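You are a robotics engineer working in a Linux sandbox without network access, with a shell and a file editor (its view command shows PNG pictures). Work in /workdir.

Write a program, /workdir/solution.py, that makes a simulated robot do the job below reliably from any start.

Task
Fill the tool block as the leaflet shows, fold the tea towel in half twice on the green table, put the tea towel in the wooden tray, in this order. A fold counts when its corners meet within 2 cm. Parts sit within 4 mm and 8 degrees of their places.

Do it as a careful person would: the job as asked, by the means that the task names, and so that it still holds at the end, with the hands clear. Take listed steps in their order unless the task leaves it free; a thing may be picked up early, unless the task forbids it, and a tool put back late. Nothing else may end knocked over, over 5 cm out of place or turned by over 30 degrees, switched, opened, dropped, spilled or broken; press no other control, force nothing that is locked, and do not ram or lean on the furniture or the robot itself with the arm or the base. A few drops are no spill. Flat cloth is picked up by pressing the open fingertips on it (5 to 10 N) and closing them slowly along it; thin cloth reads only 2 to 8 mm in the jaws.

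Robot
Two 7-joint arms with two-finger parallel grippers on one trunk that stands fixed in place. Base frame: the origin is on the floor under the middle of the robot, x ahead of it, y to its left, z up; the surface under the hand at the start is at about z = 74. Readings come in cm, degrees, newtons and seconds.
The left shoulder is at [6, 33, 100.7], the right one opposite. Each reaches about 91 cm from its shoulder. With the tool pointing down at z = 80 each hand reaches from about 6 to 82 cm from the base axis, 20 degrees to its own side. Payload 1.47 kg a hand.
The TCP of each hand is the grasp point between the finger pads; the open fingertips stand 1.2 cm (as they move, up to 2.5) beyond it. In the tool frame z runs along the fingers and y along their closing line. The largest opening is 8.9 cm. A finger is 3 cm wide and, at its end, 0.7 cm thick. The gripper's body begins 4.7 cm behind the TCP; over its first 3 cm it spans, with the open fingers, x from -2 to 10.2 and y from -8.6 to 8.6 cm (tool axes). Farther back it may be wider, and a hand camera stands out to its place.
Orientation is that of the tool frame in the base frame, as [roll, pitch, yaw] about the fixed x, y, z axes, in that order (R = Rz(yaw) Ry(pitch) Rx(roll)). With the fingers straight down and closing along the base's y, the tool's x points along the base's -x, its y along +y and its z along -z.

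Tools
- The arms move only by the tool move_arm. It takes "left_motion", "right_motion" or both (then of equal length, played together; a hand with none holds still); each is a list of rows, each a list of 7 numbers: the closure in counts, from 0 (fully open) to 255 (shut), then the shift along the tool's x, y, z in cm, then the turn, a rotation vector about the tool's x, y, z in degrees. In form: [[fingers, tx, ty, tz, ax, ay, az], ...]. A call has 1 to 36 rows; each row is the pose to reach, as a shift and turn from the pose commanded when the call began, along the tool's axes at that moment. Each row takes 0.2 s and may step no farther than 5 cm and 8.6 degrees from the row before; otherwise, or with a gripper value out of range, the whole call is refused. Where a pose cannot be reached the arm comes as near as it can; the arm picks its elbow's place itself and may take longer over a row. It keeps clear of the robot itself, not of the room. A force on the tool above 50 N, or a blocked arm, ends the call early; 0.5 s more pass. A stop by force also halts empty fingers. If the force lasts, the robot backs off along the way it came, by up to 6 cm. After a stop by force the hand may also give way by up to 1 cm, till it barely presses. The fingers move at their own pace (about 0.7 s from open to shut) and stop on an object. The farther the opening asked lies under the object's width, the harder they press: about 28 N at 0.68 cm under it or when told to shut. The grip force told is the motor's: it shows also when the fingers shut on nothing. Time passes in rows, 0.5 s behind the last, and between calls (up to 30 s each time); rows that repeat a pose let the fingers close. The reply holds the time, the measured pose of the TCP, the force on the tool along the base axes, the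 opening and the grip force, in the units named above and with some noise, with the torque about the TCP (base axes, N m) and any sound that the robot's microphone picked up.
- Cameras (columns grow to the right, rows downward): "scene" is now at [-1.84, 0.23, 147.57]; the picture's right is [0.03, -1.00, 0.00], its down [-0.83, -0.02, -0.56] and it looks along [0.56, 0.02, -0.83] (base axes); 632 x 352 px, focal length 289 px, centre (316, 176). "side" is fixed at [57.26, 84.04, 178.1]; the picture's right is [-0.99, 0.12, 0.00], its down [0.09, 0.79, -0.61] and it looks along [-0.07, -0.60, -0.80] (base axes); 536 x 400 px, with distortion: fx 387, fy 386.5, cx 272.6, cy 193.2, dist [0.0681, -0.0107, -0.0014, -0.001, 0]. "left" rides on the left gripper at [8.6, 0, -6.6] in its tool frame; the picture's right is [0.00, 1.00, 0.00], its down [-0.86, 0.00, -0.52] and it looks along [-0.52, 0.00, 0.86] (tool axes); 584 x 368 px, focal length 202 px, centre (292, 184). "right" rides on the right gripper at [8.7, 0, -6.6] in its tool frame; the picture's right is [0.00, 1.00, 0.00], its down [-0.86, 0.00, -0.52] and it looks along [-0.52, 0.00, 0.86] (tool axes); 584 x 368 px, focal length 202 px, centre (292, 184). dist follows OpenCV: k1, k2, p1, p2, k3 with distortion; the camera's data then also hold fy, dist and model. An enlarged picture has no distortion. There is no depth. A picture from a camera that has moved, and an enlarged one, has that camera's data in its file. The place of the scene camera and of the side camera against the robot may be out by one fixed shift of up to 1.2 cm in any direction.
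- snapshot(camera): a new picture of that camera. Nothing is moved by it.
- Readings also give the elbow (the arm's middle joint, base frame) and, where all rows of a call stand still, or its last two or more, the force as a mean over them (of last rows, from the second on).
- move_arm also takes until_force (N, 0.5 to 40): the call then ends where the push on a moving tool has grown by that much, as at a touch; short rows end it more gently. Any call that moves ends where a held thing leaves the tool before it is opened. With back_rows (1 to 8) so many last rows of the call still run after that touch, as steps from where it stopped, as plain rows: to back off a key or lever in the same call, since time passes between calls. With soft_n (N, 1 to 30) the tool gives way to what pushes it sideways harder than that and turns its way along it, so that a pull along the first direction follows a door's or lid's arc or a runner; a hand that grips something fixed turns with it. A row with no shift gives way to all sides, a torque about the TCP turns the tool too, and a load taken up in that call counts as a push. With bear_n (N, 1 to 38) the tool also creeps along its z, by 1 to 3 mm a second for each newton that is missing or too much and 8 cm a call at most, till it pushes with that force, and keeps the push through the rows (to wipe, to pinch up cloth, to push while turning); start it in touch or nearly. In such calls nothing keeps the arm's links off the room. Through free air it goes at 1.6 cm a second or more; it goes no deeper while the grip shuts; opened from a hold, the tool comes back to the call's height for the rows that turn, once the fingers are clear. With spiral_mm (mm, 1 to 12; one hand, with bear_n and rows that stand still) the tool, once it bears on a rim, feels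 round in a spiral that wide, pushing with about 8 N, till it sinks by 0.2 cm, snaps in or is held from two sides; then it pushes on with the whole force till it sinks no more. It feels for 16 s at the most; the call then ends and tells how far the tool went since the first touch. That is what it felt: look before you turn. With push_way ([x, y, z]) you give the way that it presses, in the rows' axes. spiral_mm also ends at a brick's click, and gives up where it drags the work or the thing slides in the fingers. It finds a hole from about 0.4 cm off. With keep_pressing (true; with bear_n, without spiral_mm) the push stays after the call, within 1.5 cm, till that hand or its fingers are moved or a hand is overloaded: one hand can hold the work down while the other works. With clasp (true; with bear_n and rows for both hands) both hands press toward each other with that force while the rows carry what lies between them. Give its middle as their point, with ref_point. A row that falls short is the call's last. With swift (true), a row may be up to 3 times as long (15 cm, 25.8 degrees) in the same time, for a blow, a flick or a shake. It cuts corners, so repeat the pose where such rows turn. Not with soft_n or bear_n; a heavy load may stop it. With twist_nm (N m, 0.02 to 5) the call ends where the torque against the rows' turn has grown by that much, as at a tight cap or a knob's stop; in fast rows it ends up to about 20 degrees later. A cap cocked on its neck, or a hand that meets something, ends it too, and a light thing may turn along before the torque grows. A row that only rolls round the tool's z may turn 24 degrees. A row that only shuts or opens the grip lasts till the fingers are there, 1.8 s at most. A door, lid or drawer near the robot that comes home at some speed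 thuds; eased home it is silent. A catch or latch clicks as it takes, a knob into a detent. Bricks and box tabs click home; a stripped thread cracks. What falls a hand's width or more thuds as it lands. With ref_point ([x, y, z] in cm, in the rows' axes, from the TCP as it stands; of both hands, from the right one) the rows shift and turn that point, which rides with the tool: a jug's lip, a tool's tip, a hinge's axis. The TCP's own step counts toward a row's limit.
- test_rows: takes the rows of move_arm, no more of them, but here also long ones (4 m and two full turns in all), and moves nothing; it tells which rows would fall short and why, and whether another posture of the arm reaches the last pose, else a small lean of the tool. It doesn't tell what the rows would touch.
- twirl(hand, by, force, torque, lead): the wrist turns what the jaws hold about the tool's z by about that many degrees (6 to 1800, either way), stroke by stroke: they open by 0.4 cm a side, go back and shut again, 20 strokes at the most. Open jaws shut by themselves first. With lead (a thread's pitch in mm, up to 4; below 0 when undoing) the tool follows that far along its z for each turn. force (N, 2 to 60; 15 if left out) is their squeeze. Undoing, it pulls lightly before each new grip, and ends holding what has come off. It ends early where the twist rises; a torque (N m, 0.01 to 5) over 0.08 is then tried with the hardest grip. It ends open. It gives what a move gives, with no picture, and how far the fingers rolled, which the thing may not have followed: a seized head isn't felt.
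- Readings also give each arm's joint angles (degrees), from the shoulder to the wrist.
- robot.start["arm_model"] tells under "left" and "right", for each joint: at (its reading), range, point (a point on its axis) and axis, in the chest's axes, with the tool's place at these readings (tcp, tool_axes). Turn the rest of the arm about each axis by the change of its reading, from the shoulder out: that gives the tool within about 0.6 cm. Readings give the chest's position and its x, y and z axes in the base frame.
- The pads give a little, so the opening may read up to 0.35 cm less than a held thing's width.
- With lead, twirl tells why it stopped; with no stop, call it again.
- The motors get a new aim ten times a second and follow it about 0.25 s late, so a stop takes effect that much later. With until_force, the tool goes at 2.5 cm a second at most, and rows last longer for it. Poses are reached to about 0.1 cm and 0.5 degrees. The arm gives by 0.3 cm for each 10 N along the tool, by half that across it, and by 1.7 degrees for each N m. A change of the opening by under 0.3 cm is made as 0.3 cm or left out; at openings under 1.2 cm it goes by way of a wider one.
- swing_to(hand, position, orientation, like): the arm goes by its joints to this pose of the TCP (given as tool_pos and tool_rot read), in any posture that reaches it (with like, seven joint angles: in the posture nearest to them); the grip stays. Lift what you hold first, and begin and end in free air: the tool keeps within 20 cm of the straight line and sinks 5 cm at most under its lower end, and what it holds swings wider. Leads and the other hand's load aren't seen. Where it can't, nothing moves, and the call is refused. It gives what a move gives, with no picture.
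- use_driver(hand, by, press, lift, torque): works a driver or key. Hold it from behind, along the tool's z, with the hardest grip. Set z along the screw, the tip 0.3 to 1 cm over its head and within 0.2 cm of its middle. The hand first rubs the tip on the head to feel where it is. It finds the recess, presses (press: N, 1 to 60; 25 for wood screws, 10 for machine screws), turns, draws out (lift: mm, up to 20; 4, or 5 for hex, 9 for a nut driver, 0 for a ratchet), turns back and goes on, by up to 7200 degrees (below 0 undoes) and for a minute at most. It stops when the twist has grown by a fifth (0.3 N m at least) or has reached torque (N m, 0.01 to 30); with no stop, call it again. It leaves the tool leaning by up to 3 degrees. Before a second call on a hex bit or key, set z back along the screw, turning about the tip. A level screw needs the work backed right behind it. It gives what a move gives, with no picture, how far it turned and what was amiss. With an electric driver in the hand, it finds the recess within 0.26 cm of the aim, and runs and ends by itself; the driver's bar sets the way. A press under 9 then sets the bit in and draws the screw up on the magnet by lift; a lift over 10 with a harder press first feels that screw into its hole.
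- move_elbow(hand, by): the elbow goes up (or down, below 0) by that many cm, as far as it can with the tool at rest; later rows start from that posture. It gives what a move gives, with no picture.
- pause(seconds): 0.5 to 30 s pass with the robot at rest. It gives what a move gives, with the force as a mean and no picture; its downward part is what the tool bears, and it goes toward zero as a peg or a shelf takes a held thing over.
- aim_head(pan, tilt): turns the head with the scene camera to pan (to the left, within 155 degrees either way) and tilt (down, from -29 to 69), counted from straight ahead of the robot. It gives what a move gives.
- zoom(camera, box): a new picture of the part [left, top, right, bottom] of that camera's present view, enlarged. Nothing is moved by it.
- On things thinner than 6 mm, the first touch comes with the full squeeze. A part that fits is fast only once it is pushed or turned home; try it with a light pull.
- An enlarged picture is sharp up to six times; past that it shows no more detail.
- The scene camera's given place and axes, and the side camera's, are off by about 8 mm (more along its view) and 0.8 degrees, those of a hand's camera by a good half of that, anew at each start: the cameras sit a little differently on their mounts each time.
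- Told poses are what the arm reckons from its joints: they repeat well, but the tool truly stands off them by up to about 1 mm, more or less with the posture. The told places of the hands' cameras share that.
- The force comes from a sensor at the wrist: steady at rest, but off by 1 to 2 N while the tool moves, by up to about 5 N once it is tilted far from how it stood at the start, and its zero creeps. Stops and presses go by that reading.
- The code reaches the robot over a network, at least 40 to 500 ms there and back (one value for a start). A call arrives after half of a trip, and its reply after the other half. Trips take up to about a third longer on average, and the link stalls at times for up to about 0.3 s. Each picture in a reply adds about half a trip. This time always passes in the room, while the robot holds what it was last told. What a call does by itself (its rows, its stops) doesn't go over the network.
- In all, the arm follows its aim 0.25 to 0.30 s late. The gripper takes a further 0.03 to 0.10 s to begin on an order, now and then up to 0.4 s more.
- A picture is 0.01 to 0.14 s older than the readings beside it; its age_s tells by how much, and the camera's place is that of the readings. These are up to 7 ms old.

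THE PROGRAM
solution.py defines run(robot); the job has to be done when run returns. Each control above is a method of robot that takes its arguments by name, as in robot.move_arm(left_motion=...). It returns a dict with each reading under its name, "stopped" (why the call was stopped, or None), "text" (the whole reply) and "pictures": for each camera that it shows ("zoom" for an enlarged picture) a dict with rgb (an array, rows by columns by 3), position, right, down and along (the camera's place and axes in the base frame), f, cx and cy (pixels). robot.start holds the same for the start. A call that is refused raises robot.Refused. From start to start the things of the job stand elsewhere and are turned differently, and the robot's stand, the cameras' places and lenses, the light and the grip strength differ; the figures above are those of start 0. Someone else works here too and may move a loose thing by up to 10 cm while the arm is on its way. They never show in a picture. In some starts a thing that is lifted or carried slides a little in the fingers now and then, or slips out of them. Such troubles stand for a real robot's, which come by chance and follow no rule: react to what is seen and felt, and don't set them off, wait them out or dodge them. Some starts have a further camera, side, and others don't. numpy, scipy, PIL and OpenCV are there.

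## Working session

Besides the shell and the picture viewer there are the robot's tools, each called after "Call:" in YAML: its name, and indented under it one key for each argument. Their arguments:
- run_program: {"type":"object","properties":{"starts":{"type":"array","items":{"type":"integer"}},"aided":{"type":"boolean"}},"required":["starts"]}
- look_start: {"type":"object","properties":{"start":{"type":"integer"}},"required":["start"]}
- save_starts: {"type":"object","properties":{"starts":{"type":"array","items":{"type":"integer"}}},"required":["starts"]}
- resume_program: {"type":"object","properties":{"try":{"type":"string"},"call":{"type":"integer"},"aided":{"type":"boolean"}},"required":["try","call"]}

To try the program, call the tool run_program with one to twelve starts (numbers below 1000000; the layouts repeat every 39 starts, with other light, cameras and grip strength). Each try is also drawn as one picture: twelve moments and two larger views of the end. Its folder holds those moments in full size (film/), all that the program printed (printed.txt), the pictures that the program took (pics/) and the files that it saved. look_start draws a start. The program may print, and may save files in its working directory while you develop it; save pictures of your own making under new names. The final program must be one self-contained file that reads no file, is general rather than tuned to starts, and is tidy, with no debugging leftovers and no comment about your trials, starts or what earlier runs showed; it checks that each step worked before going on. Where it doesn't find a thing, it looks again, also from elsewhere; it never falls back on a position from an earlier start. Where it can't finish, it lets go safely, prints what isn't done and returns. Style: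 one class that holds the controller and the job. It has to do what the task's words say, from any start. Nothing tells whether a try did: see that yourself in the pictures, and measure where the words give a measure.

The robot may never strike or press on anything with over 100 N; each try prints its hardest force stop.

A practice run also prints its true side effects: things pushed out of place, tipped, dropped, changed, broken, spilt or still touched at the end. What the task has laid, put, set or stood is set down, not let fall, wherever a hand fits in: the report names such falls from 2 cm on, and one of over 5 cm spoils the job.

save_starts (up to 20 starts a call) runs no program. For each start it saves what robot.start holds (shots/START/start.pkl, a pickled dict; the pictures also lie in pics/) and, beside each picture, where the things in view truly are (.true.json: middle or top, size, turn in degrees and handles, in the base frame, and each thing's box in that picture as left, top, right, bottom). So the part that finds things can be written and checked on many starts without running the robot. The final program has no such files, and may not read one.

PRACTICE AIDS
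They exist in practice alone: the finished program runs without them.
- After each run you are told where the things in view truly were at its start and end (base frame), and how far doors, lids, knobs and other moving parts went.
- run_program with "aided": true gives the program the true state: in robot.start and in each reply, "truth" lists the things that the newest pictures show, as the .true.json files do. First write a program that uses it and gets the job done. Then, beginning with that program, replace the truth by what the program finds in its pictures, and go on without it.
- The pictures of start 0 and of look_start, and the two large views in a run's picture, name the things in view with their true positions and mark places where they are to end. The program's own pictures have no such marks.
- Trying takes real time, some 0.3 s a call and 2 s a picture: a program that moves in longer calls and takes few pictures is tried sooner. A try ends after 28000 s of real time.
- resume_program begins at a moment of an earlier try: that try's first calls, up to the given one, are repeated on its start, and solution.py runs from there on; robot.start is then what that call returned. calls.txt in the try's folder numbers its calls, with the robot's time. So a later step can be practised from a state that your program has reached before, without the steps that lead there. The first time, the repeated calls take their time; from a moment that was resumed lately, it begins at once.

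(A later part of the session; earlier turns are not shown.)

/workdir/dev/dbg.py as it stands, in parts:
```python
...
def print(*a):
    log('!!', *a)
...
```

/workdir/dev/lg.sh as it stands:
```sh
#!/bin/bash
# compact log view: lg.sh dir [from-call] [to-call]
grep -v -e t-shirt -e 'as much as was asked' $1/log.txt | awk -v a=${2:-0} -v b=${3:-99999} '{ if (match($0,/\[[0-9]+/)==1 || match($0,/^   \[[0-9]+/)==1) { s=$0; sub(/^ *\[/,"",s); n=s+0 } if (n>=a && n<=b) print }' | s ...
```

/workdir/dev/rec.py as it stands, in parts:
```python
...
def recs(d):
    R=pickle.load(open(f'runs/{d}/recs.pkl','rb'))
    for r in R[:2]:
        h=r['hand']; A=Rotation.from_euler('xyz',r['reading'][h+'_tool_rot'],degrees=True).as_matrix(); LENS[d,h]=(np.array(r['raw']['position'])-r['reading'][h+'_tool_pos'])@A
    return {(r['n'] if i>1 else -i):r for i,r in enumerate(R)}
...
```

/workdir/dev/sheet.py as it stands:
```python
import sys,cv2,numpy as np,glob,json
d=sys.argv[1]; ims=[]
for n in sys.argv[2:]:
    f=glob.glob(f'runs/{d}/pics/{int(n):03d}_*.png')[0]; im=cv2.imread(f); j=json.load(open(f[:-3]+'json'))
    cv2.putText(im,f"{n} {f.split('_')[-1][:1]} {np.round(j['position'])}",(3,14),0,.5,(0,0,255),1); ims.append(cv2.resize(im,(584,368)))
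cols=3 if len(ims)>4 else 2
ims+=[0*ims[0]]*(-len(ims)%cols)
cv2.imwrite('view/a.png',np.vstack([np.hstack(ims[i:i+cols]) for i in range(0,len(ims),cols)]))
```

```bash
cd /workdir && cat src/b_geo.py
```

```text
# ------------------------------------------------------------------------------------- geometry

def unit(v):
    v = np.asarray(v, float)
    return v / (np.linalg.norm(v, axis=-1, keepdims=True) + 1e-12)


def norm(v):
    return float(np.linalg.norm(v))


def turn(axis, degrees):
    return Rotation.from_rotvec(unit(axis) * np.radians(degrees)).as_matrix()


def turn_between(a, b):
    """The rotation vector (radians, base axes) that takes orientation a to b."""
    return cv2.Rodrigues(b @ a.T)[0].ravel()


def heading(v):
    return float(np.degrees(np.arctan2(v[1], v[0])))


def wrap(angle, period=360):
    return (angle + period / 2) % period - period / 2


def hand_axes(yaw, lean=0.0):
    """Fingers down; at yaw 0 the camera is on the robot's side, and the wrist leans its way."""
    return turn(Z, yaw) @ turn(Y, -lean) @ DOWN


def shifted(pose, shift):
    return pose[0] + shift, pose[1]


def between(a, b, step, degrees, count=None):
    """Poses on the straight way from a (left out) to b."""
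    spin = turn_between(a[1], b[1])
    count = count or int(max(norm(b[0] - a[0]) / step, np.degrees(norm(spin)) / degrees)) + 1
    return [(a[0] + (b[0] - a[0]) * t, cv2.Rodrigues(spin * t)[0] @ a[1])
            for t in np.arange(1, count + 1) / count]


def place(pose, own):
    """Points of a thing that stands on the table, from its own frame to the base frame."""
    return np.asarray(own, float) @ turn(Z, pose[2]).T + [pose[0], pose[1], TABLE]


def within_footprint(pose, size, points, margin=0.0):
    own = (np.asarray(points)[..., :2] - pose[:2]) @ turn(Z, pose[2])[:2, :2]
    return (abs(own) < size[:2] / 2 + margin).all(axis=-1)


def is_near(pose, other, tolerances):
    return (abs(pose - other) < tolerances).all()


def box_corners(size):
    return np.array(list(product((-0.5, 0.5), (-0.5, 0.5), (0, 1)))) * size


def solid(centre, axes, half, margin=0.0, round_=False):
    """An obstacle: a box, or a cylinder about its third axis."""
    return Record(centre=np.asarray(centre, float), axes=axes, half=np.asarray(half, float),
                  margin=margin, round=round_, extent=norm(half) + margin)


def distance_to(body, points):
    own = abs((points - body.centre) @ body.axes)
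    if body.round:
        out = np.stack([np.hypot(own[..., 0], own[..., 1]), own[..., 2]], axis=-1) - body.half[1:]
    else:
        out = own - body.half
    return np.linalg.norm(np.maximum(out, 0), axis=-1) + np.minimum(out.max(axis=-1), 0) - body.margin


def frame_along(axis):
    """Axes whose third is the given one and whose first is level."""
    flat = unit(np.cross(axis, Z)) if abs(axis[2]) < 0.99 else unit(np.cross(Y, axis))
    return np.stack([flat, np.cross(axis, flat), axis], axis=1)


def part_solids(colour, foot, frame, margin=0.0):
    kind, axis = KIND[colour], frame[:, 2]
    if kind is VIAL:
        spans = [(0, kind.length - kind.cap, kind.radius, None), (0, kind.length, kind.cap_radius, None)]
    else:
        head = (1.2, 0.35) if colour in FLAT_HEADS else (0.7, None)
        spans = [(0, kind.handle, kind.radius, None), (kind.handle, 12, 0.4, None), (11.6, kind.length, *head)]
    return [solid(foot + axis * (a + b) / 2, frame, (r, thick or r, (b - a) / 2), margin, thick is None)
            for a, b, r, thick in spans]


def fingertip(width):
    """How far the fingertips stand beyond the TCP at this opening."""
    return np.sqrt(5.5 ** 2 - (np.clip(width, 0, FULL_OPENING) / 2 - 0.85) ** 2) - 3.02


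@lru_cache(maxsize=None)
def hand_pieces(width):
    """Points on the hand's convex pieces, in its own frame; the last three are its camera."""
    t, w = fingertip(width), width / 2
    wide, bend = 5.5 + 0.35 * width, t - 7 - 0.11 * width
    finger = [((-1.55, 1.55, w, w + 0.7, t), (-1.6, 1.6, w, w + 0.7, t - 4.3)),
              ((-1.0, 1.0, w + 0.7, w + 1.3, t - 0.9), (-1.0, 1.0, w + 0.7, w + 1.3, t - 4.3)),
              ((-1.5, 1.5, w + 0.5, w + 1.7, t - 3.7), (-1.5, 1.5, w + 0.5, w + 2.0, t - 5.1)),
              ((-1.5, 1.5, w + 0.5, w + 2.0, t - 5.1), (-1.5, 1.5, 1.3, 2.7, -7.6)),
              ((-0.7, 0.7, w + 0.8, w + 2.0, t - 4.1), (-0.7, 0.7, wide - 1.8, wide, bend)),
              ((-0.7, 0.7, wide - 1.8, wide, bend), (-0.7, 0.7, 3.0, 5.2, -9.0))]
    shapes = [[(x0, x1, side * y0, side * y1, z) for x0, x1, y0, y1, z in piece]
              for side in (-1, 1) for piece in finger]
    shapes += [((-2.4, 2.4, -5.2, 5.2, -4.7), (-3.7, 3.7, -5.0, 5.0, -15.0)),
               ((-3.8, 3.8, -5.3, 5.3, -15.0), (-3.8, 3.8, -5.3, 5.3, -18.0)),
               ((9.0, 10.2, -1.5, 1.5, -6.1), (7.2, 11.2, -1.5, 1.5, -8.0)),
               ((7.2, 11.2, -1.5, 1.5, -8.0), (8.2, 9.4, -1.5, 1.5, -10.1)),
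               ((7.6, 9.2, -0.6, 0.6, -8.6), (2.8, 4.4, -0.6, 0.6, -12.3))]
    pieces = []
    for ends in shapes:
        corners = np.array([[[(x, y, e[4]) for x in e[:2]] for y in e[2:4]] for e in ends])
        counts = [int(np.linalg.norm(np.diff(corners, axis=k), axis=-1).max() / 0.9) + 2 for k in range(3)]
        points = ndimage.zoom(corners, [n / 2 for n in counts] + [1], order=1, mode="nearest")
        shell = np.ones(counts, bool)
        shell[1:-1, 1:-1, 1:-1] = False
        pieces.append(points[shell])
    return pieces


def finger_outline(width):
    """The edges of the fingertips that a hand's camera sees against the background."""
    t, rows = fingertip(width), []
    lines = (((1.0, 0, t), (-1.0, 0, t), (0, -1, 0), 10),
             ((-1.49, 0, t - 0.6), (-1.49, 0, t - 2.8), (0, -1, 0), 10),
             ((1.54, 0.7, t - 1.1), (1.54, 0.7, t - 0.5), (0, 1, 0), 6),
             ((1.54, 0.58, t - 0.1), (1.54, 0.38, t - 0.1), (1, 0, 1), 5))
    for side, (a, b, out, count) in product((-1, 1), lines):
        for point in np.linspace(a, b, count) + Y * width / 2:
            rows.append(np.array([point, unit(np.subtract(b, a)), out]) * (1, side, 1))
    return np.moveaxis(rows, 1, 0)


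def arc_outline(centre, frame, radius, angles, bulge=0.0):
    """Points, tangents and outward ways of an arc about the frame's third axis."""
    a = np.radians(angles)[:, None]
    out = np.cos(a) * frame[:, 0] + np.sin(a) * frame[:, 1]
    return np.array([centre + radius * out, np.cross(frame[:, 2], out), out + bulge * frame[:, 2]])


def cylinder_outline(eye, foot, axis, radius, length, sides, ends=(0.0, 0.0), span=70):
    """A cylinder's outline from eye: its sides at the given heights, then both its ends."""
    height = (eye - foot) @ axis
    toward = eye - foot - height * axis
    frame = np.stack([unit(toward), np.cross(axis, unit(toward)), axis], axis=1)
    graze = np.degrees(np.arccos(min(1.0, radius / max(norm(toward), 1e-6))))
    rim = arc_outline(foot, frame, radius, np.array([-graze, graze]))
    pieces = [np.array([rim[0] + s * axis, [axis, axis], rim[2]]) for s in sides]
    for level, way, chamfer in ((0.0, -1, ends[0]), (length, 1, ends[1])):
        middle = 180 if (height - level) * way > 0 else 0
        angles = middle + np.linspace(-span, span, 15)
        pieces.append(arc_outline(foot + level * axis, frame, radius - chamfer, angles, way))
    return np.concatenate(pieces, axis=1)


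# ------------------------------------------------------------------------------------- pictures

def develop(raw, eye, mount, balance=None):
    """A picture taken from eye, with its camera corrected by mount, and its hue, saturation and brightness."""
    axes = np.array([raw["right"], raw["down"], raw["along"]], float)
    pic = Record(origin=eye + mount[:3] @ axes, f=raw["f"], maps={}, views={},
                 axes=Rotation.from_rotvec(mount[3:], degrees=True).as_matrix() @ axes,
                 centre=np.array([raw["cx"], raw["cy"]]) - 0.5)
    pic.rgb = cv2.GaussianBlur(raw["rgb"].astype(np.float32), (0, 0), 0.6) + 2
    pic.free = np.ones(pic.rgb.shape[:2], np.float32)
    r, g, b = np.moveaxis(pic.rgb, 2, 0)
    green = (g * g > 1.28 * r * b) & (r > 0.7 * b) & (r < 1.8 * b) & (g > 35)
    if green.mean() > 0.05 or (balance is None and green.any()):
        balance = np.median(pic.rgb[green], axis=0)
    pic.balance = np.array([90.0, 105.0, 80.0]) if balance is None else balance
    pic.log = np.log(pic.rgb / pic.balance).astype(np.float32)
    chroma = pic.log[..., [0, 2]] - pic.log[..., 1:2] - NEUTRAL
    pic.hue = np.degrees(np.arctan2(chroma[..., 1], chroma[..., 0]))
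    pic.saturation = np.linalg.norm(chroma, axis=2)
    level = pic.log.mean(axis=2)
    lit = (green & (level > -0.7)).astype(np.float32)
    total, weight = (cv2.GaussianBlur(m[::8, ::8], (0, 0), min(pic.f / 70, 12)) for m in (level * lit, lit))
    pic.brightness = level - cv2.resize(total / (weight + 0.01), level.shape[::-1])
    return pic


def project(pic, points):
    d = (np.asarray(points, float) - pic.origin) @ pic.axes.T
    return pic.centre + pic.f * d[..., :2] / np.maximum(d[..., 2:], 0.01)


def sample(image, pixels):
    """Bilinear samples of an image at an array of pixel places; 0 outside it."""
    flat = np.clip(pixels.reshape(-1, 2), -9999, 9999).astype(np.float32)
    count = len(flat)
    flat = np.vstack([flat, np.zeros((1024 - count % 1024, 2), np.float32)]).reshape(-1, 1024, 2)
    out = cv2.remap(image, flat, None, cv2.INTER_LINEAR).reshape((-1,) + image.shape[2:])
    return out[:count].reshape(pixels.shape[:-1] + image.shape[2:])


def colour_map(pic, name, shade=0.0):
    """How well each pixel matches a colour, from 0 to 1; shade widens its range of brightness."""
    def within(value, limits, soft):
        return np.clip(0.5 + np.minimum(value - limits[0], limits[1] - value) / soft, 0, 1)

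    if (name, shade) not in pic.maps:
        hue, spread, saturation, brightness = COLOURS[name]
        match = within(pic.saturation, saturation, 0.08)
        match *= within(pic.brightness, np.add(brightness, (-shade, shade)), 0.2)
        if hue is not None:
            match *= within(wrap(pic.hue - hue), (-spread, spread), 0.6 * spread)
        pic.maps[name, shade] = match.astype(np.float32)
    return pic.maps[name, shade]


def silhouette(pic, points, grow=0.0):
    """The pixels that a convex body covers, grown by so many cm."""
    mask = np.zeros(pic.free.shape, np.uint8)
    depth = (points - pic.origin) @ pic.axes[2]
    if (depth > 1.5).sum() > 2:
        pixels = np.clip(project(pic, points[depth > 1.5]), -5000, 5000)
        hull = cv2.convexHull(np.round(pixels).astype(np.int32))
        cv2.fillConvexPoly(mask, hull, 1)
        cv2.polylines(mask, [hull], True, 1, int(min(2 * grow * pic.f / depth[depth > 1.5].mean(), 200)) + 1)
    return mask


def covered(pic, clouds, grow):
    """The same picture, with what convex bodies hide in it marked as not free."""
    free = pic.free.copy()
    for points in clouds:
        free *= 1 - silhouette(pic, points, grow)
    return Record(**{**vars(pic), "free": free})


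def top_view(pic, image, height):
    """An image of the picture's size, laid out on GRID as if it all were at one height."""
    if height not in pic.views:
        pic.views[height] = project(pic, np.dstack([GRID, np.full(GRID.shape[:2], TABLE + height)]))
    return sample(image, pic.views[height])


def blobs(mask, least_area):
    """The connected areas of a mask on GRID, largest first, each as its points."""
    count, labels, stats, _ = cv2.connectedComponentsWithStats(mask.astype(np.uint8))
    order = sorted(range(1, count), key=lambda k: -stats[k, 4])
    return [GRID[labels == k] for k in order if stats[k, 4] * CELL ** 2 >= least_area]


def bounding_box(points):
    """The least rectangle round the points: (x, y, heading of its long side), length, width."""
    (x, y), (a, b), angle = cv2.minAreaRect(points.astype(np.float32))
    return np.array([x, y, angle if a >= b else angle - 90]), max(a, b) + CELL, min(a, b) + CELL


def outline_pixels(pic, outline):
    """Where an outline's points lie in the picture, and the outward normals there."""
    points, tangents, outward = outline
    pixels = project(pic, points)
    along = unit(project(pic, points + 0.01 * tangents) - pixels)
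    normal = np.stack([-along[..., 1], along[..., 0]], axis=-1)
    sign = np.sign(((project(pic, points + 0.01 * outward) - pixels) * normal).sum(axis=-1))
    return pixels, normal * sign[..., None]


def fit_outline(pic, model, start, spread, reaches, inside, prior=None):
    """Fits the outline model(x) to the picture's edges, looking less far for them each round.

    inside(pixels) tells how much those pixels look like the thing, and x is expected within
    spread of the prior. Returns x and, for each of the outline's points, whether an edge is there.
    """
    x, spread = np.array(start, float), np.array(spread, float)
    prior = x.copy() if prior is None else prior
    for reach in reaches:
        outline = model(x)
        pixels, normal = outline_pixels(pic, outline)
        scale = pic.f / np.maximum((outline[0] - pic.origin) @ pic.axes[2], 1)
        half = np.maximum(reach * scale, 2.0)
        steps = np.linspace(-1, 1, int(np.clip(4 * half.max(), 9, 61))) * half[:, None]
        spots = pixels[:, None] + steps[..., None] * normal[:, None]
        side = normal[:, None] * np.clip(pic.f / 500, 0.8, 2.0)
        slope, jump = (np.linalg.norm(sample(image, spots + k * side) - sample(image, spots - k * side), axis=2)
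                       for image, k in ((pic.rgb, 1), (pic.log, 2)))
        look = inside(spots - 2.2 * side) * (1 - 0.8 * inside(spots + 2.2 * side))
        free = np.minimum(sample(pic.free, spots + 3 * side), sample(pic.free, spots - 3 * side))
        score = slope * np.sqrt(look) * ((jump > 0.1) & (look > 0.25) & (free > 0.99))
        rows, best = np.arange(len(pixels)), np.clip(score.argmax(axis=1), 1, steps.shape[1] - 2)
        a, b, c = (slope[rows, best + k] for k in (-1, 0, 1))
        offset = np.clip(0.5 * (a - c) / np.minimum(a - 2 * b + c, -1e-6), -1.5, 1.5)
        edge = pixels + (steps[rows, best] + offset * (steps[:, 1] - steps[:, 0]))[:, None] * normal
        found, noise = score[rows, best] > 0, np.maximum(0.4, 0.12 * half)

        def misses(v):
            return ((project(pic, model(v)[0]) - edge) * normal).sum(axis=1) / noise

        def residuals(step):
            m = misses(x + step * spread)[found]
            return np.r_[np.sign(m) * np.sqrt(np.log1p(m ** 2)), (x - prior) / spread + step]

        x = x + spread * least_squares(residuals, np.zeros(len(x)), max_nfev=12).x
    return x, found & (abs(misses(x)) * noise < np.maximum(2.5 * noise, 0.09 * scale))


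def fit_mount(pic, hand_pose, width):
    """How the hand's camera sits off its told place, from the fingers in its picture."""
    own = finger_outline(width)
    outline = own @ hand_pose[1].T
    outline[0] += hand_pose[0]
    dark = np.clip((-0.3 - pic.log.mean(axis=2)) / 0.2, 0, 1) * (pic.saturation < 0.22)

    def model(x):
        spin = pic.axes.T @ Rotation.from_rotvec(x[3:], degrees=True).as_matrix() @ pic.axes
        return (outline[0] - pic.origin - x[:3] @ pic.axes) @ spin.T + pic.origin, outline[1], outline[2]

    shifts = np.array(list(product(*[np.arange(-r, r, 0.12) for r in (1.1, 1.1, 1.7)])))
    pixels = project(pic, outline[0] - (shifts @ pic.axes)[:, None])
    step = outline_pixels(pic, outline)[1] * pic.f / 80
    score = (sample(dark, pixels - step) - sample(dark, pixels + step)).mean(axis=1)
    x, found = fit_outline(pic, model, np.r_[shifts[score.argmax()], 0, 0, 0], (0.3, 0.3, 0.5, 0.08, 0.08, 0.3),
                           (0.2, 0.1, 0.05), lambda p: sample(dark, p), np.zeros(6))
    return x if score.max() > 0.55 and found.mean() > 0.65 else None
```

```bash
cd /workdir && python dev/sheet.py 073_start27321 278 281 285 290 300 303 306 310 316
```

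```text
(no output)
```

View /workdir/view/a.png

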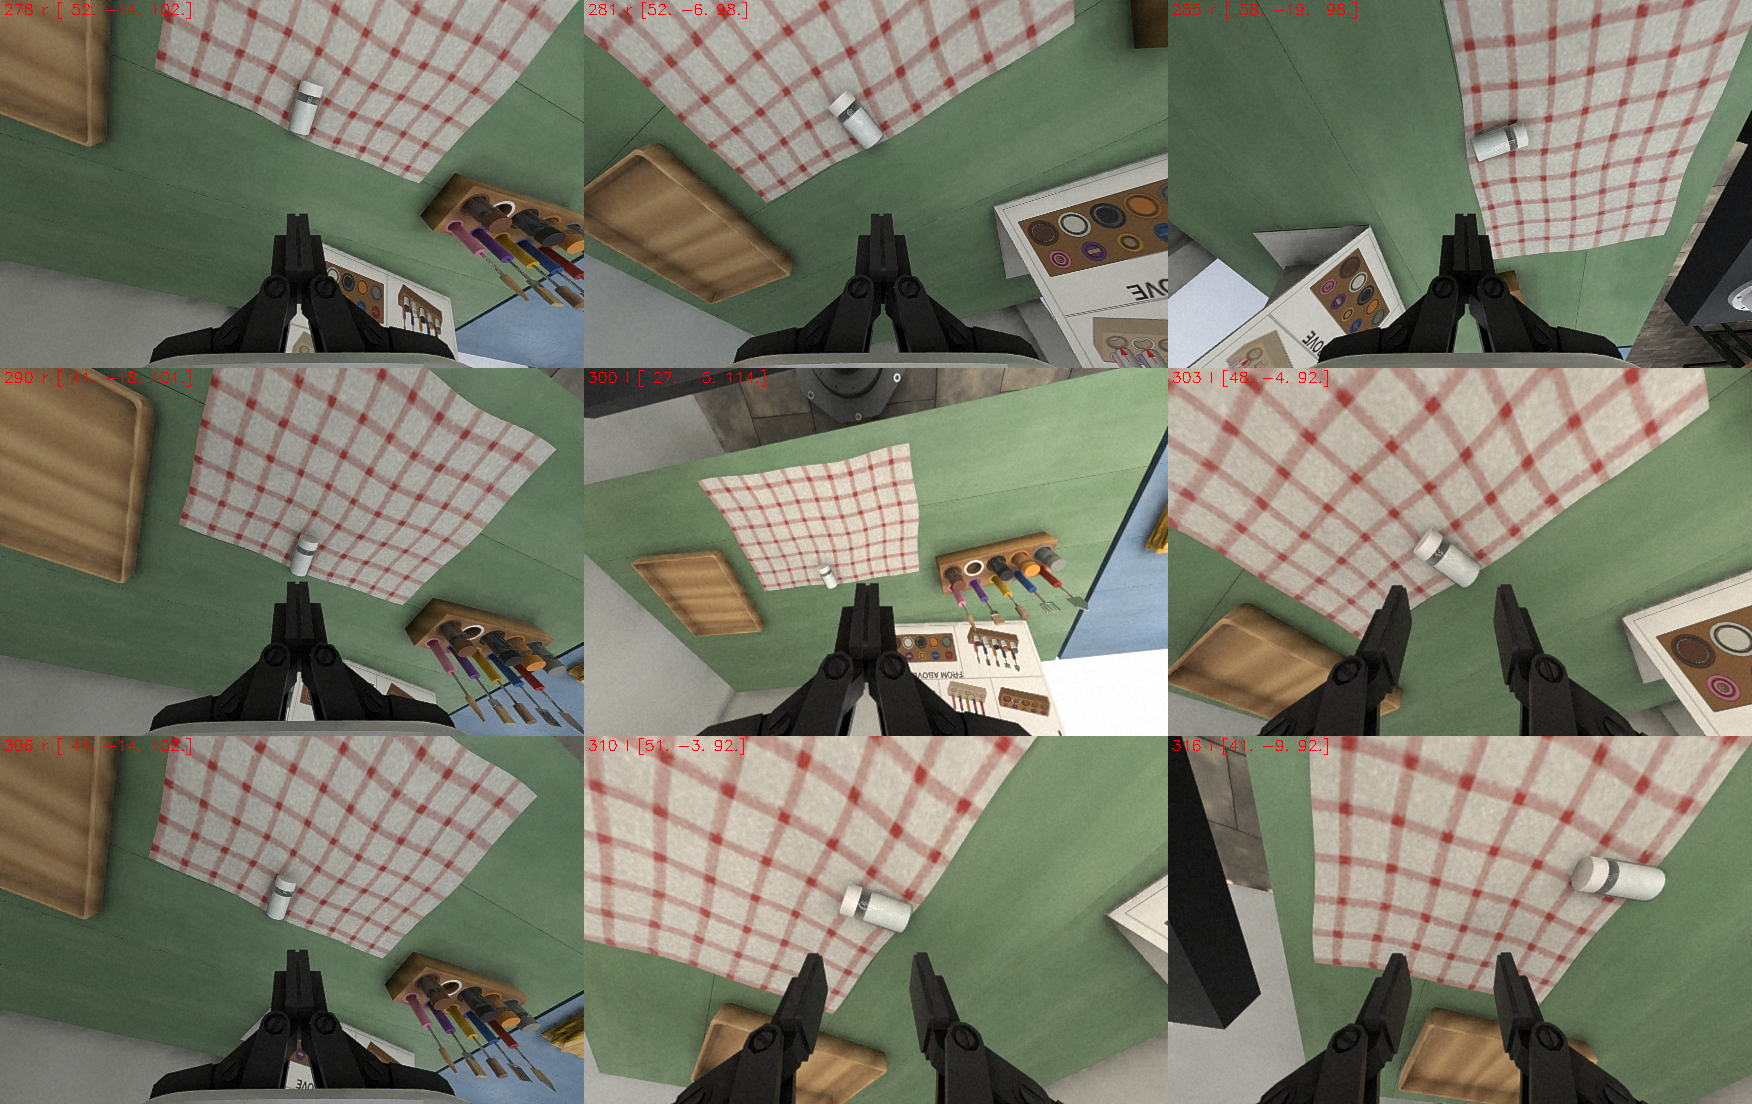

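```bash
cd /workdir && ls dev; cat dev/vtest.py; cat > /tmp/scan.py <<'E'
import pickle,glob,numpy as np,cv2,sys
for f in sorted(glob.glob('runs/*/recs.pkl')):
    try: R=pickle.load(open(f,'rb'))
    except Exception as e: continue
    out={}
    for r in R:
        T=r['truth']; tw=T.get('tea towel')
        if not tw: continue
        poly=np.array(tw['own_corners'],np.float32)[:,:2]
        for k,t in T.items():
            if 'vial' in k and t['centre'][2]<77.6:
                on=cv2.pointPolygonTest(poly,tuple(map(float,t['centre'][:2])),True)>-0.5
                if t['tilt']>45 or on: out.setdefault((k,'lying' if t['tilt']>45 else 'up','towel' if on else 'table'),[]).append(r['n'])
    if out: print(f.split('/')[1],{k:len(v) for k,v in out.items()})
E
python /tmp/scan.py; du -sh runs; df -h . | tail -1
```

```text
base.py
build.py
bundle.pkl
bundle.py
cands.py
cands2.py
caps.py
col.py
dbg.py
dbgv.py
ed.py
evalfind.py
evali.py
evals.py
evalv.py
exp_b.py
exp_c.py
exp_f.py
exp_g.py
exp_h.py
exp_k.py
exp_l.py
exp_lie.py
exp_p.py
exp_p4.py
exp_p5.py
exp_pinch.py
exp_s.py
exp_t2.py
exp_tool.py
exp_towel.py
exp_x.py
exp_y.py
f1.py
f2.py
fing.py
fing2.py
kin.py
l.sh
last.sh
lay.py
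layouts.py
lg.sh
mock.py
mock2.py
mock3.py
mont.py
rec.py
res.sh
resume.py
sheet.py
shift.py
stats.py
t1.py
t2.py
t3.py
t4.py
t5.py
t6.py
truth.pkl
tw.sh
unused.py
v.sh
v1.py
v2.py
v3.py
v4.py
v5.py
vtest.py
x.sh
x_lim.py
exec(open('dev/rec.py').read())
import re
part=int(sys.argv[1]); out=[]
for d in sorted(sum([glob.glob(f'runs/{k}_*') for k in sys.argv[2:]],[]))[part::2]:
    d=d[5:]; R=recs(d); L=open(f'runs/{d}/log.txt').read()
    picks=[(int(a),c) for a,c in re.findall(r'\[(\d+) p\d+ t\d+\] pick (\w+)',L)]
    hover={min(k for k in R if k>a):c for a,c in picks}
    for n,r in R.items():
        if any(pickle.loads(r['load']).values()) or not VIALS.keys()-r['seated']: continue
        exp=hover.get(n)
        if exp in TOOLS: continue
        j,pic=job(d,r)
        T={c:true_part(r,c) for c in VIALS if TNAME[c] in r['truth']}
        if exp:
            if T[exp][1][2]<.5: j.failures[exp]=1
            ok=j.note_parts(pic,exp)
            e=j.where(exp)[0]-T[exp][0] if ok else None
            out.append(('hover',d,n,exp,e))
            if not ok or norm(e)>.3: print('HOVER',d,n,exp,e)
        else:
            j.seen={k:v for k,v in j.seen.items() if k not in KIND}; j.note_parts(pic)
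            for c in VIALS.keys()-r['seated']:
                if c not in T: continue
                f=T[c][0]; vis=sample(pic.free,project(pic,f+np.array([(1,1,6),(-1,-1,6),(1,-1,0),(-1,1,0)]))).min()>.99 and norm(f-pic.origin)<50 and j.before_leaflet(pic,f[None])[0]
                e=norm(j.where(c)[0]-f) if c in j.seen else None
                out.append(('far',d,n,c,e,vis))
                if e and e>2: print('FALSE',d,n,c,j.where(c)[0],f,vis)
H=[o for o in out if o[0]=='hover']; F=[o for o in out if o[0]=='far' and o[5]]
print('hover',len(H),sum(o[4] is None for o in H),np.percentile([norm(o[4]) for o in H if o[4] is not None],[50,90,100]))
print('far',len(F),Counter(o[3] for o in F if o[4] is None))
4.4G	runs
/dev/vda        252G  6.0G   76G   8% /Traceback (most recent call last):
  File "/tmp/scan.py", line 12, in <module>
    on=cv2.pointPolygonTest(poly,tuple(map(float,t['centre'][:2])),True)>-0.5
       ~~~~~~~~~~~~~~~~~~~~^^^^^^^^^^^^^^^^^^^^^^^^^^^^^^^^^^^^^^^^^^^^^
cv2.error: OpenCV(4.12.0) /io/opencv/modules/imgproc/src/geometry.cpp:105: error: (-215:Assertion failed) total >= 0 && (depth == CV_32S || depth == CV_32F) in function 'pointPolygonTest'
```

```bash
cd /workdir && sed -i "s/poly=np.array(tw\['own_corners'\],np.float32)\[:,:2\]/poly=np.ascontiguousarray(np.array(tw['own_corners'],np.float32)[:,:2])/" /tmp/scan.py && python /tmp/scan.py; cat dev/exp_lie.py dev/resume.py dev/exp_h.py
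```

```text
021_start3 {('gravel vial', 'lying', 'table'): 11}
032_start10005 {('chalk vial', 'lying', 'table'): 111}
032_start10009 {('bark vial', 'lying', 'table'): 88}
033_start10003 {('gravel vial', 'lying', 'table'): 26, ('sand vial', 'lying', 'table'): 26, ('charcoal vial', 'lying', 'table'): 26, ('chalk vial', 'lying', 'table'): 26, ('bark vial', 'lying', 'table'): 26}
033_start10007 {('gravel vial', 'lying', 'table'): 24, ('sand vial', 'lying', 'table'): 24, ('charcoal vial', 'lying', 'table'): 24, ('chalk vial', 'lying', 'table'): 24, ('bark vial', 'lying', 'table'): 24}
033_start10011 {('gravel vial', 'lying', 'table'): 26, ('chalk vial', 'lying', 'table'): 26, ('bark vial', 'lying', 'table'): 26}
033_start10013 {('gravel vial', 'lying', 'table'): 22, ('sand vial', 'lying', 'table'): 22, ('charcoal vial', 'lying', 'table'): 22, ('chalk vial', 'lying', 'table'): 22}
057_start19518 {('bark vial', 'lying', 'table'): 1}
057_start19537 {('bark vial', 'lying', 'table'): 4}
066_start23425 {('chalk vial', 'lying', 'table'): 12}
066_start23426 {('chalk vial', 'lying', 'towel'): 2, ('chalk vial', 'lying', 'table'): 17}
071_start27307 {('chalk vial', 'lying', 'table'): 2}
073_start27321 {('chalk vial', 'lying', 'towel'): 24}
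def MAIN(job):
    job.look_round()
    rng = np.random.default_rng(int(abs(job.where('block')[0]) * 1000))
    for c in VIALS:
        try:
            t = job.tr(c); foot = np.array(t['centre']) - 3 * Z
            hand = 'left' if foot[1] > 0 else 'right'
            out = heading(foot - job.arms[hand].points[0])
            bodies = job.obstacles(hand, [c, 'other arm'])
            for aside, lean in product(rng.permutation([0, 30, -30, 60, -60]), (0, 15)):
                g = grasp_pose(c, foot, Z, out + aside, lean)
                up = (g[0] + 8 * Z, hand_axes(out + aside, lean + 40))
                if hand_clearance([shifted(g, 5.5 * Z), g, shifted(g, 8 * Z), up], 4.6, bodies[1:]) > 0.4 and job.can_follow(hand, [shifted(g, 5.5 * Z), g, shifted(g, 8 * Z), up], [c]): break
            else: continue
            job.make_room(hand, [g]); job.set_opening(hand, 4.6)
            job.travel(hand, shifted(g, 5.5 * Z), [g, up]); job.seen.pop(c, None)
            job.go(hand, [g], 1.0); job.set_opening(hand, 0); job.move(hand, [shifted(g, 8 * Z), up], 2.0); job.set_opening(hand, 5)
            job.move(hand, [shifted(up, 8 * Z)], 3.0)
            job.say('dropped', c, 'cap toward', round(wrap(out + aside + 180)), job.tr(c))
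        except Exception as e: job.say('fail', c, e)
    for hand, x, y, height, yaw in VIEWPOINTS[:8]:
        try:
            if abs(job.pose(OTHER[hand])[0][1] - y) < 36: job.park(OTHER[hand])
            job.set_opening(hand, 0.0); job.travel(hand, (np.array([x, y, TABLE + height]), hand_axes(yaw))); job.picture(hand); job.say('view')
        except Exception as e: job.say('fail', e)
    for c in VIALS:
        t = job.tr(c); mid = np.array(t['centre']); hand = 'left' if mid[1] > 0 else 'right'
        out = heading(mid - job.arms[hand].points[0])
        for lean, aside in ((0, 20), (30, -20)):
            try:
                goal = (mid + 8 * Z, hand_axes(out + aside, lean))
                job.make_room(hand, [goal]); job.set_opening(hand, 4.6); job.travel(hand, goal)
                pic = job.picture(hand); u, v = project(pic, mid); job.say('hover', c, t)
                raw = job.robot.zoom(camera=hand, box=[int(q) for q in (max(u - 80, 0), max(v - 50, 0), min(u + 80, 584), min(v + 50, 368))])['pictures']['zoom']
                job.picture(hand, raw)
            except Exception as e: job.say('fail', c, e)

MODEL = {'left': {'at': [76.05, -22.1, -65.59, 118.24, -21.04, 72.41, -161.21], 'range': [[-175.0, 175.0], [-116.0, 118.0], [-175.0, 175.0], [-3.0, 181.0], [-175.0, 175.0], [-95.0, 178.0], [-175.0, 175.0]], 'point': [[6.0, 33.0, 0.0], [6.0, 33.0, 0.0], [3.34, 43.7, 27.15], [8.47, 42.9, 27.96], [42.35, 34.33, 24.53], [42.35, 34.33, 24.53], [49.55, 31.88, 14.84]], 'axis': [[0.0, 0.0, -1.0], [0.9705, 0.2411, 0.0], [0.0907, -0.3651, -0.9265], [0.1978, 0.9184, -0.3426], [-0.9028, 0.3068, 0.3015], [0.3217, 0.9468, -0.0002], [-0.0007, 0.0005, 1.0]], 'slides': [False, False, False, False, False, False, False], 'tcp': [49.56, 31.87, -0.14], 'tool_axes': [[-1.0, -0.0004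, -0.0007], [-0.0004, 1.0, -0.0005], [0.0007, -0.0005, -1.0]]}, 'right': {'at': [60.46, -21.44, -21.35, 116.56, -7.68, 83.6, -138.74], 'range': [[-175.0, 175.0], [-116.0, 118.0], [-175.0, 175.0], [-3.0, 181.0], [-175.0, 175.0], [-95.0, 178.0], [-175.0, 175.0]], 'point': [[6.0, -33.0, 0.0], [6.0, -33.0, 0.0], [0.72, -42.32, 27.27], [4.63, -39.3, 29.06], [31.51, -17.03, 32.86], [31.51, -17.03, 32.86], [37.22, -12.01, 23.16]], 'axis': [[0.0, 0.0, 1.0], [-0.87, 0.4931, 0.0], [-0.1802, -0.318, 0.9308], [-0.6432, 0.754, 0.133], [0.7462, 0.6563, -0.1118], [-0.6604, 0.7509, 0.0003], [-0.0005, 0.0, -1.0]], 'slides': [False, False, False, False, False, False, False], 'tcp': [37.21, -12.01, 8.18], 'tool_axes': [[-1.0, -0.0012, 0.0005], [-0.0012, 1.0, 0.0], [-0.0005, 0.0, -1.0]]}}
CHEST = [-0.0, -0.0, 100.7]
_run = run
def run(robot):
    st = robot.start
    st.setdefault('arm_model', MODEL); st.setdefault('chest position', CHEST)
    st['pictures'] = dict(st.get('pictures') or {})
    for h in HANDS:
        if h not in st['pictures']:
            r = robot.snapshot(camera=h); st['pictures'][h] = r['pictures'][h]
            if r.get('truth'): st['truth'] = list(st.get('truth') or []) + r['truth']
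    _run(robot)
def setup(s):
    s.robot.take(s.robot.snapshot(camera='scene'))
    t = s.robot.T; tb = t['green table_top']['top']; W = t['wooden tray_top']
    s.remember('near edge', tb[0] - 39, 1); s.remember('right edge', tb[1] - 59, 1)
    s.remember('tray', np.array([*W['top'][:2], W['yaw'] + 90]), 100)
    s.remember('towel', np.array([*t['tea towel']['centre'][:2], 90]), 100)
    B = t.get('tool block')
    if B: s.remember('block', np.array([*B['centre'][:2], B['yaw'], 0]), 1)
def f1(v): return '(' + ' '.join(f'{x:.1f}' for x in v) + ')'
def spread(s, tag):
    t = s.tc(); p, R = s.pose('right'); F = turn(Z, heading(R[:, 1]))
    log(tag, f"w {s.width('right')} h {p[2] - 2.5 - TABLE:.1f} yaw {heading(R[:, 1]):.0f}", f1((t[0] - p * (1, 1, 0) - TABLE * Z) @ F), '|', *[f1((q - t[0]) @ F) for q in t[1:]], f'MAX {max(norm(a - b) for a in t for b in t):.2f}')
def own(s, tag):
    r = s.robot.snapshot(camera='right'); s.robot.take(r); cv2.imwrite(f'z_{tag}.png', r['pictures']['right']['rgb'][..., ::-1]); spread(s, tag)
def far_edge(s, corners, at=.47):
    sides = np.roll(corners, -1, axis=0) - corners
    first = np.argmax((sides @ (X + Y) > 0) * np.linalg.norm(sides, axis=1))
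    inward, point = np.cross(Z, unit(sides[first])), corners[first] + at * sides[first]
    return cloth_edge(-1, point, inward), 2 * (corners.mean(axis=0) - point) @ inward


def sheet(tags):
    ims = [cv2.imread(f'z_{k}.png')[:300, 92:492] for k in tags]; ims += [ims[0] * 0] * (-len(ims) % 4)
    cv2.imwrite('sheet.png', cv2.resize(np.vstack([np.hstack(ims[i:i + 4]) for i in range(0, len(ims), 4)]), None, fx=.75, fy=.75, interpolation=cv2.INTER_AREA))
def left_edge(s, c, inset):
    nr, fr, fl, nl = c; inward = -unit(nl + fl - nr - fr); away = np.cross(Z, inward)
    point = (nl + fl) / 2 + (inset - 7.2) * away
    return cloth_edge(-1, point, inward), 2 * (c.mean(axis=0) - point) @ inward, (c.mean(axis=0) - point) @ away
```

```bash
cd /workdir && for f in runs/0[3-7]*/log.txt; do grep -H -B3 -A0 -e 'slipped out' -e 'slid far' $f | grep -v t-shirt | sed -E 's/ +/ /g; s/\[ /[/g; s/ \]/]/g; s/runs.//; s/.log.txt//' | cut -c1-170 | grep -e SLID -e '!!' -e 'stopped' ; done | tail -70; grep -l -e 'slipped out' runs/072*/printed.txt
```

```text
071_start27302- [177] stopped: stopped in row 6 (left hand): the held thing left the tool; the commanded pose is now the measured one
071_start27302:!! Trying again: the gravel vial slipped out of the fingers.
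071_start27307- [139] stopped: stopped in row 6 (left hand): the held thing left the tool; the commanded pose is now the measured one
071_start27307:!! Trying again: the chalk vial slipped out of the fingers.
073_start27319:!! Trying again: the gravel vial has slid far in the fingers.
073_start27321:!! Trying again: the gravel vial slipped out of the fingers.
073_start27321- [237] stopped: stopped in row 4 (left hand): the held thing left the tool; the commanded pose is now the measured one
073_start27321:!! Trying again: the chalk vial slipped out of the fingers.
073_start27333:!! Trying again: the bark vial has slid far in the fingers.
```

```bash
cd /workdir && grep -H -e 'SLID' -e 'left the tool' runs/0[2-7]*/log.txt | grep -v -e 'right hand' | sed -E 's/ +/ /g; s/\[ /[/g; s/ \]/]/g; s/runs.//; s/.log.txt//; s/; the commanded.*//' | cut -c1-150 | tail -60; bash dev/lg.sh runs/073_start27321 120 190 | cut -c1-160
```

```text
021_start3: [18] stopped: stopped in row 1 (left hand): the held thing left the tool
032_start10002:[57 p15 t122] SLID yellow hand [-0.13 -0.04 -0.24] base [-0.08 -0.04 0.26] tilt 3 exp 1 w 1.52 h 12
032_start10002:[65 p17 t137] SLID yellow hand [0.21 0.15 -0.17] base [-0.24 0.19 -0.02] tilt 0 exp 0 w 2.77 h 8
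032_start10002:[85 p22 t193] SLID red hand [-0.14 0. -0.21] base [-0.05 0.01 0.25] tilt 2 exp 1 w 1.49 h 8
032_start10002:[86 p22 t195] SLID red hand [-0.19 -0.18 0.15] base [0.21 -0.22 0.03] tilt 0 exp 1 w 2.77 h 8
032_start10002:[107 p27 t251] SLID purple hand [-0.24 -0.16 -0.06] base [0.1 -0.18 0.21] tilt 0 exp 1 w 2.77 h 8
032_start10003:[114 p30 t236] SLID blue hand [-0.27 -0.04 0.03] base [0.2 -0.08 0.17] tilt 0 exp 1 w 2.75 h 8
032_start10005: [209] stopped: stopped in row 4 (left hand): the held thing left the tool
032_start10005:[209 p53 t429] SLID white hand [3.94 4.33 12.63] base [2.24 3.73 -13.22] tilt 90 exp 0 w 0.0 h 18
032_start10005:!! Trying again: the left hand didn't get through (stopped in row 4 (left hand): the held thing left the tool
032_start10007:[125 p30 t291] SLID blue hand [0.31 -0.02 0.02] base [-0.22 0. -0.22] tilt 0 exp 0 w 2.77 h 9
032_start10009:[38 p11 t73] SLID pink hand [-0.04 -0.29 -0.15] base [-0.02 -0.3 0.13] tilt 0 exp 0 w 1.5 h 12
032_start10009:[55 p15 t125] SLID yellow hand [-0.16 -0.18 -0.08] base [0.09 -0.17 0.17] tilt 1 exp 0 w 1.5 h 12
032_start10009:[99 p26 t242] SLID purple hand [-0.09 -0.18 -0.19] base [-0.02 -0.19 0.2] tilt 1 exp 1 w 1.5 h 8
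032_start10009:[120 p31 t281] SLID blue hand [0.05 -0.26 -0.07] base [-0.02 -0.27 0.01] tilt 0 exp 0 w 2.75 h 9
032_start10009: [132] stopped: stopped in row 6 (left hand): the held thing left the tool
032_start10009:[132 p34 t300] SLID brown hand [0.38 -3.56 15.43] base [1.66 -3.17 -15.43] tilt 94 exp 0 w 0.0 h 20
032_start10009:!! Trying again: the left hand didn't get through (stopped in row 6 (left hand): the held thing left the tool
032_start7810:[59 p15 t116] SLID pink hand [-0.21 -0.14 0.03] base [0.17 -0.13 0.14] tilt 0 exp 1 w 2.75 h 8
034_start10005:[314 p103 t569] SLID white hand [0.1 -0.02 0.37] base [-0. -0.02 -0.39] tilt 0 exp 0 w 2.96 h 14
034_start10005:[328 p110 t592] SLID white hand [-0.02 -0.04 0.25] base [0.08 -0.03 -0.23] tilt 2 exp 0 w 2.96 h 14
034_start10005:[344 p118 t617] SLID white hand [0.09 0.07 0.22] base [-0.04 0.07 -0.24] tilt 2 exp 0 w 2.96 h 15
034_start10007:[210 p53 t406] SLID white hand [-0.09 0.03 0.26] base [0.09 0.02 -0.26] tilt 0 exp 0 w 2.96 h 11
034_start10009:[40 p12 t80] SLID pink hand [-0.13 -0.25 -0.12] base [0.06 -0.25 0.17] tilt 0 exp 0 w 1.5 h 11
034_start10009:[83 p22 t161] SLID red hand [0.1 -0.23 -0.1] base [-0.1 -0.25 -0.01] tilt 0 exp 0 w 1.5 h 10
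034_start10009:[112 p30 t216] SLID purple hand [-0.1 -0.27 -0.1] base [0.06 -0.26 0.14] tilt 0 exp 0 w 1.5 h 8
034_start10009:[166 p43 t318] SLID white hand [-0.01 -0.03 0.26] base [0.01 -0.03 -0.26] tilt 0 exp 0 w 2.96 h 14
035_start11707:[176 p43 t327] SLID orange hand [-0.07 -0.05 0.45] base [0.07 -0.05 -0.45] tilt 0 exp 0 w 2.97 h 13
071_start27302: [177] stopped: stopped in row 6 (left hand): the held thing left the tool
071_start27307: [139] stopped: stopped in row 6 (left hand): the held thing left the tool
071_start27309:[29 p9 t68] SLID pink hand [0.01 -0.19 -0.18] base [-0.08 -0.22 0.11] tilt 1 exp 0 w 1.48 h 16
071_start27309:[75 p20 t161] SLID red hand [-0.22 -0.2 -0.04] base [0.19 -0.16 0.18] tilt 1 exp 0 w 1.48 h 12
071_start27312:[98 p25 t215] SLID purple hand [0.16 -0.19 -0.] base [-0.11 -0.2 -0.11] tilt 0 exp 0 w 1.48 h 12
071_start27322:[37 p11 t80] SLID pink hand [-0.12 0.23 0.04] base [0.16 0.21 0.05] tilt 0 exp 0 w 1.47 h 11
071_start27337:[101 p26 t216] SLID purple hand [0.28 0.07 0.28] base [-0.02 0.07 -0.4] tilt 1 exp 0 w 1.48 h 9
073_start27319:[93 p24 t172] SLID purple hand [0.19 0.22 0.1] base [-0.01 0.23 -0.2] tilt 1 exp 0 w 1.48 h 16
073_start27319:[116 p30 t214] SLID blue hand [0.12 0.18 0.2] base [0.09 0.16 -0.23] tilt 2 exp 0 w 1.48 h 12
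073_start27319:[133 p33 t246] SLID grey hand [0.07 -0.04 0.83] base [-0.07 -0.01 -0.83] tilt 0 exp 0 w 2.76 h 7
073_start27319:[248 p59 t469] SLID white hand [-0.04 -0.04 0.25] base [0.03 -0.05 -0.25] tilt 0 exp 0 w 2.96 h 14
073_start27321:[40 p11 t105] SLID pink hand [-0.35 0.1 -0.17] base [0.13 0.11 0.36] tilt 3 exp 1 w 1.5 h 11
073_start27321: [140] stopped: stopped in row 3 (left hand): the held thing left the tool
073_start27321:!! Leaving out a viewpoint: the left hand didn't get through (stopped in row 3 (left hand): the held thing left the tool
073_start27321: [237] stopped: stopped in row 4 (left hand): the held thing left the tool
073_start27327:[53 p14 t106] SLID pink hand [0.02 -0.23 -0.11] base [-0.11 -0.22 0.06] tilt 0 exp 0 w 1.48 h 16
073_start27328:[176 p44 t317] SLID white hand [-0.06 0.08 0.33] base [0.07 0.07 -0.33] tilt 3 exp 0 w 2.95 h 14
073_start27328:[195 p48 t359] SLID black hand [-0.13 0.23 -0.01] base [0.16 -0.2 0.04] tilt 0 exp 0 w 2.95 h 20
073_start27333:[191 p48 t366] SLID brown hand [0.13 0.03 2.11] base [-0.12 0.07 -2.11] tilt 3 exp 0 w 2.73 h 11
073_start27333:[209 p53 t396] SLID brown hand [0. 0.01 0.26] base [-0. 0.02 -0.26] tilt 0 exp 0 w 2.96 h 11
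[123] load [-.16 -.01 .13] err [.25 .01 .08] yaw 95.0 tilt 2
[128] PUSH [.03 .02 -2.09]
[129] let go at [.05 -.04 .12]
[131] seated err [.12 -. -.] yaw 95.0 tilt 0 dyaw 0
[131] pick grey left yaw -22 lean 15 open 4.9
[134] hover err [-.03 -.08 .] yaw -147.0 tilt 0
!! Trying again: the gravel vial slipped out of the fingers.
[139] look left [69. 7. 21. -22.] {'grey'}
 [140] stopped: stopped in row 3 (left hand): the held thing left the tool; the commanded pose is now the measured one
!! Leaving out a viewpoint: the left hand didn't get through (stopped in row 3 (left hand): the held thing left the tool; the commanded pose is now the measured
[140] look left [69. 7. 17. 33.] {'grey'}
[142] swing left [-1. . 1. -. -. . .]
[144] refound grey [73.2 5.35 74.] [. . 1.] err [-. -.05 .] yaw -132.0 tilt 0
[144] pick orange left yaw -66 lean 0 open 4.9
[146] swing left [. -1. -1. . 1. . -.]
[149] hover err [-.05 -.06 .] yaw -88.0 tilt 0
[155] load [-.01 -.01 .04] err [-.06 -.01 -.02] yaw -88.0 tilt 0
[159] load [-.01 -. .08] err [.03 -.06 .05] yaw -19.0 tilt 0
[163] let go at [.01 -. .02]
[165] seated err [.01 -.01 .] yaw -19.0 tilt 0 
[165] pick grey left yaw -22 lean 15 open 4.9
[168] hover err [-.05 -.06 .] yaw -132.0 tilt 0
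[174] load [.02 -. .01] err [-.06 -.01 -.03] yaw -132.0 tilt 0
[178] load [-.01 . .02] err [-.05 -.05 -.04] yaw -104.0 tilt 0
[183] PUSH [-.02 .05 -.03]
 [184] stopped: stopped in row 3 (left hand): it sank and bears again, or is held from two sides; the commanded pose is now the measured one
[184] SPIRAL time_s: 382.2 left_tool_pos: [55.46, 36.56, 82.24] left_tool_rot: [180.0, 15.5, -174.9] left_ft_force: [-.3, .6, .2] left_mean force: [-1.91, .42, 
[185] let go at [.01 -.04 -.01]
[187] seated err [-.04 -.02 .] yaw -104.0 tilt 0 
[187] pick brown left yaw -31 lean 0 open 4.9
[190] hover err [-.01 -.05 .] yaw -53.0 tilt 0
```

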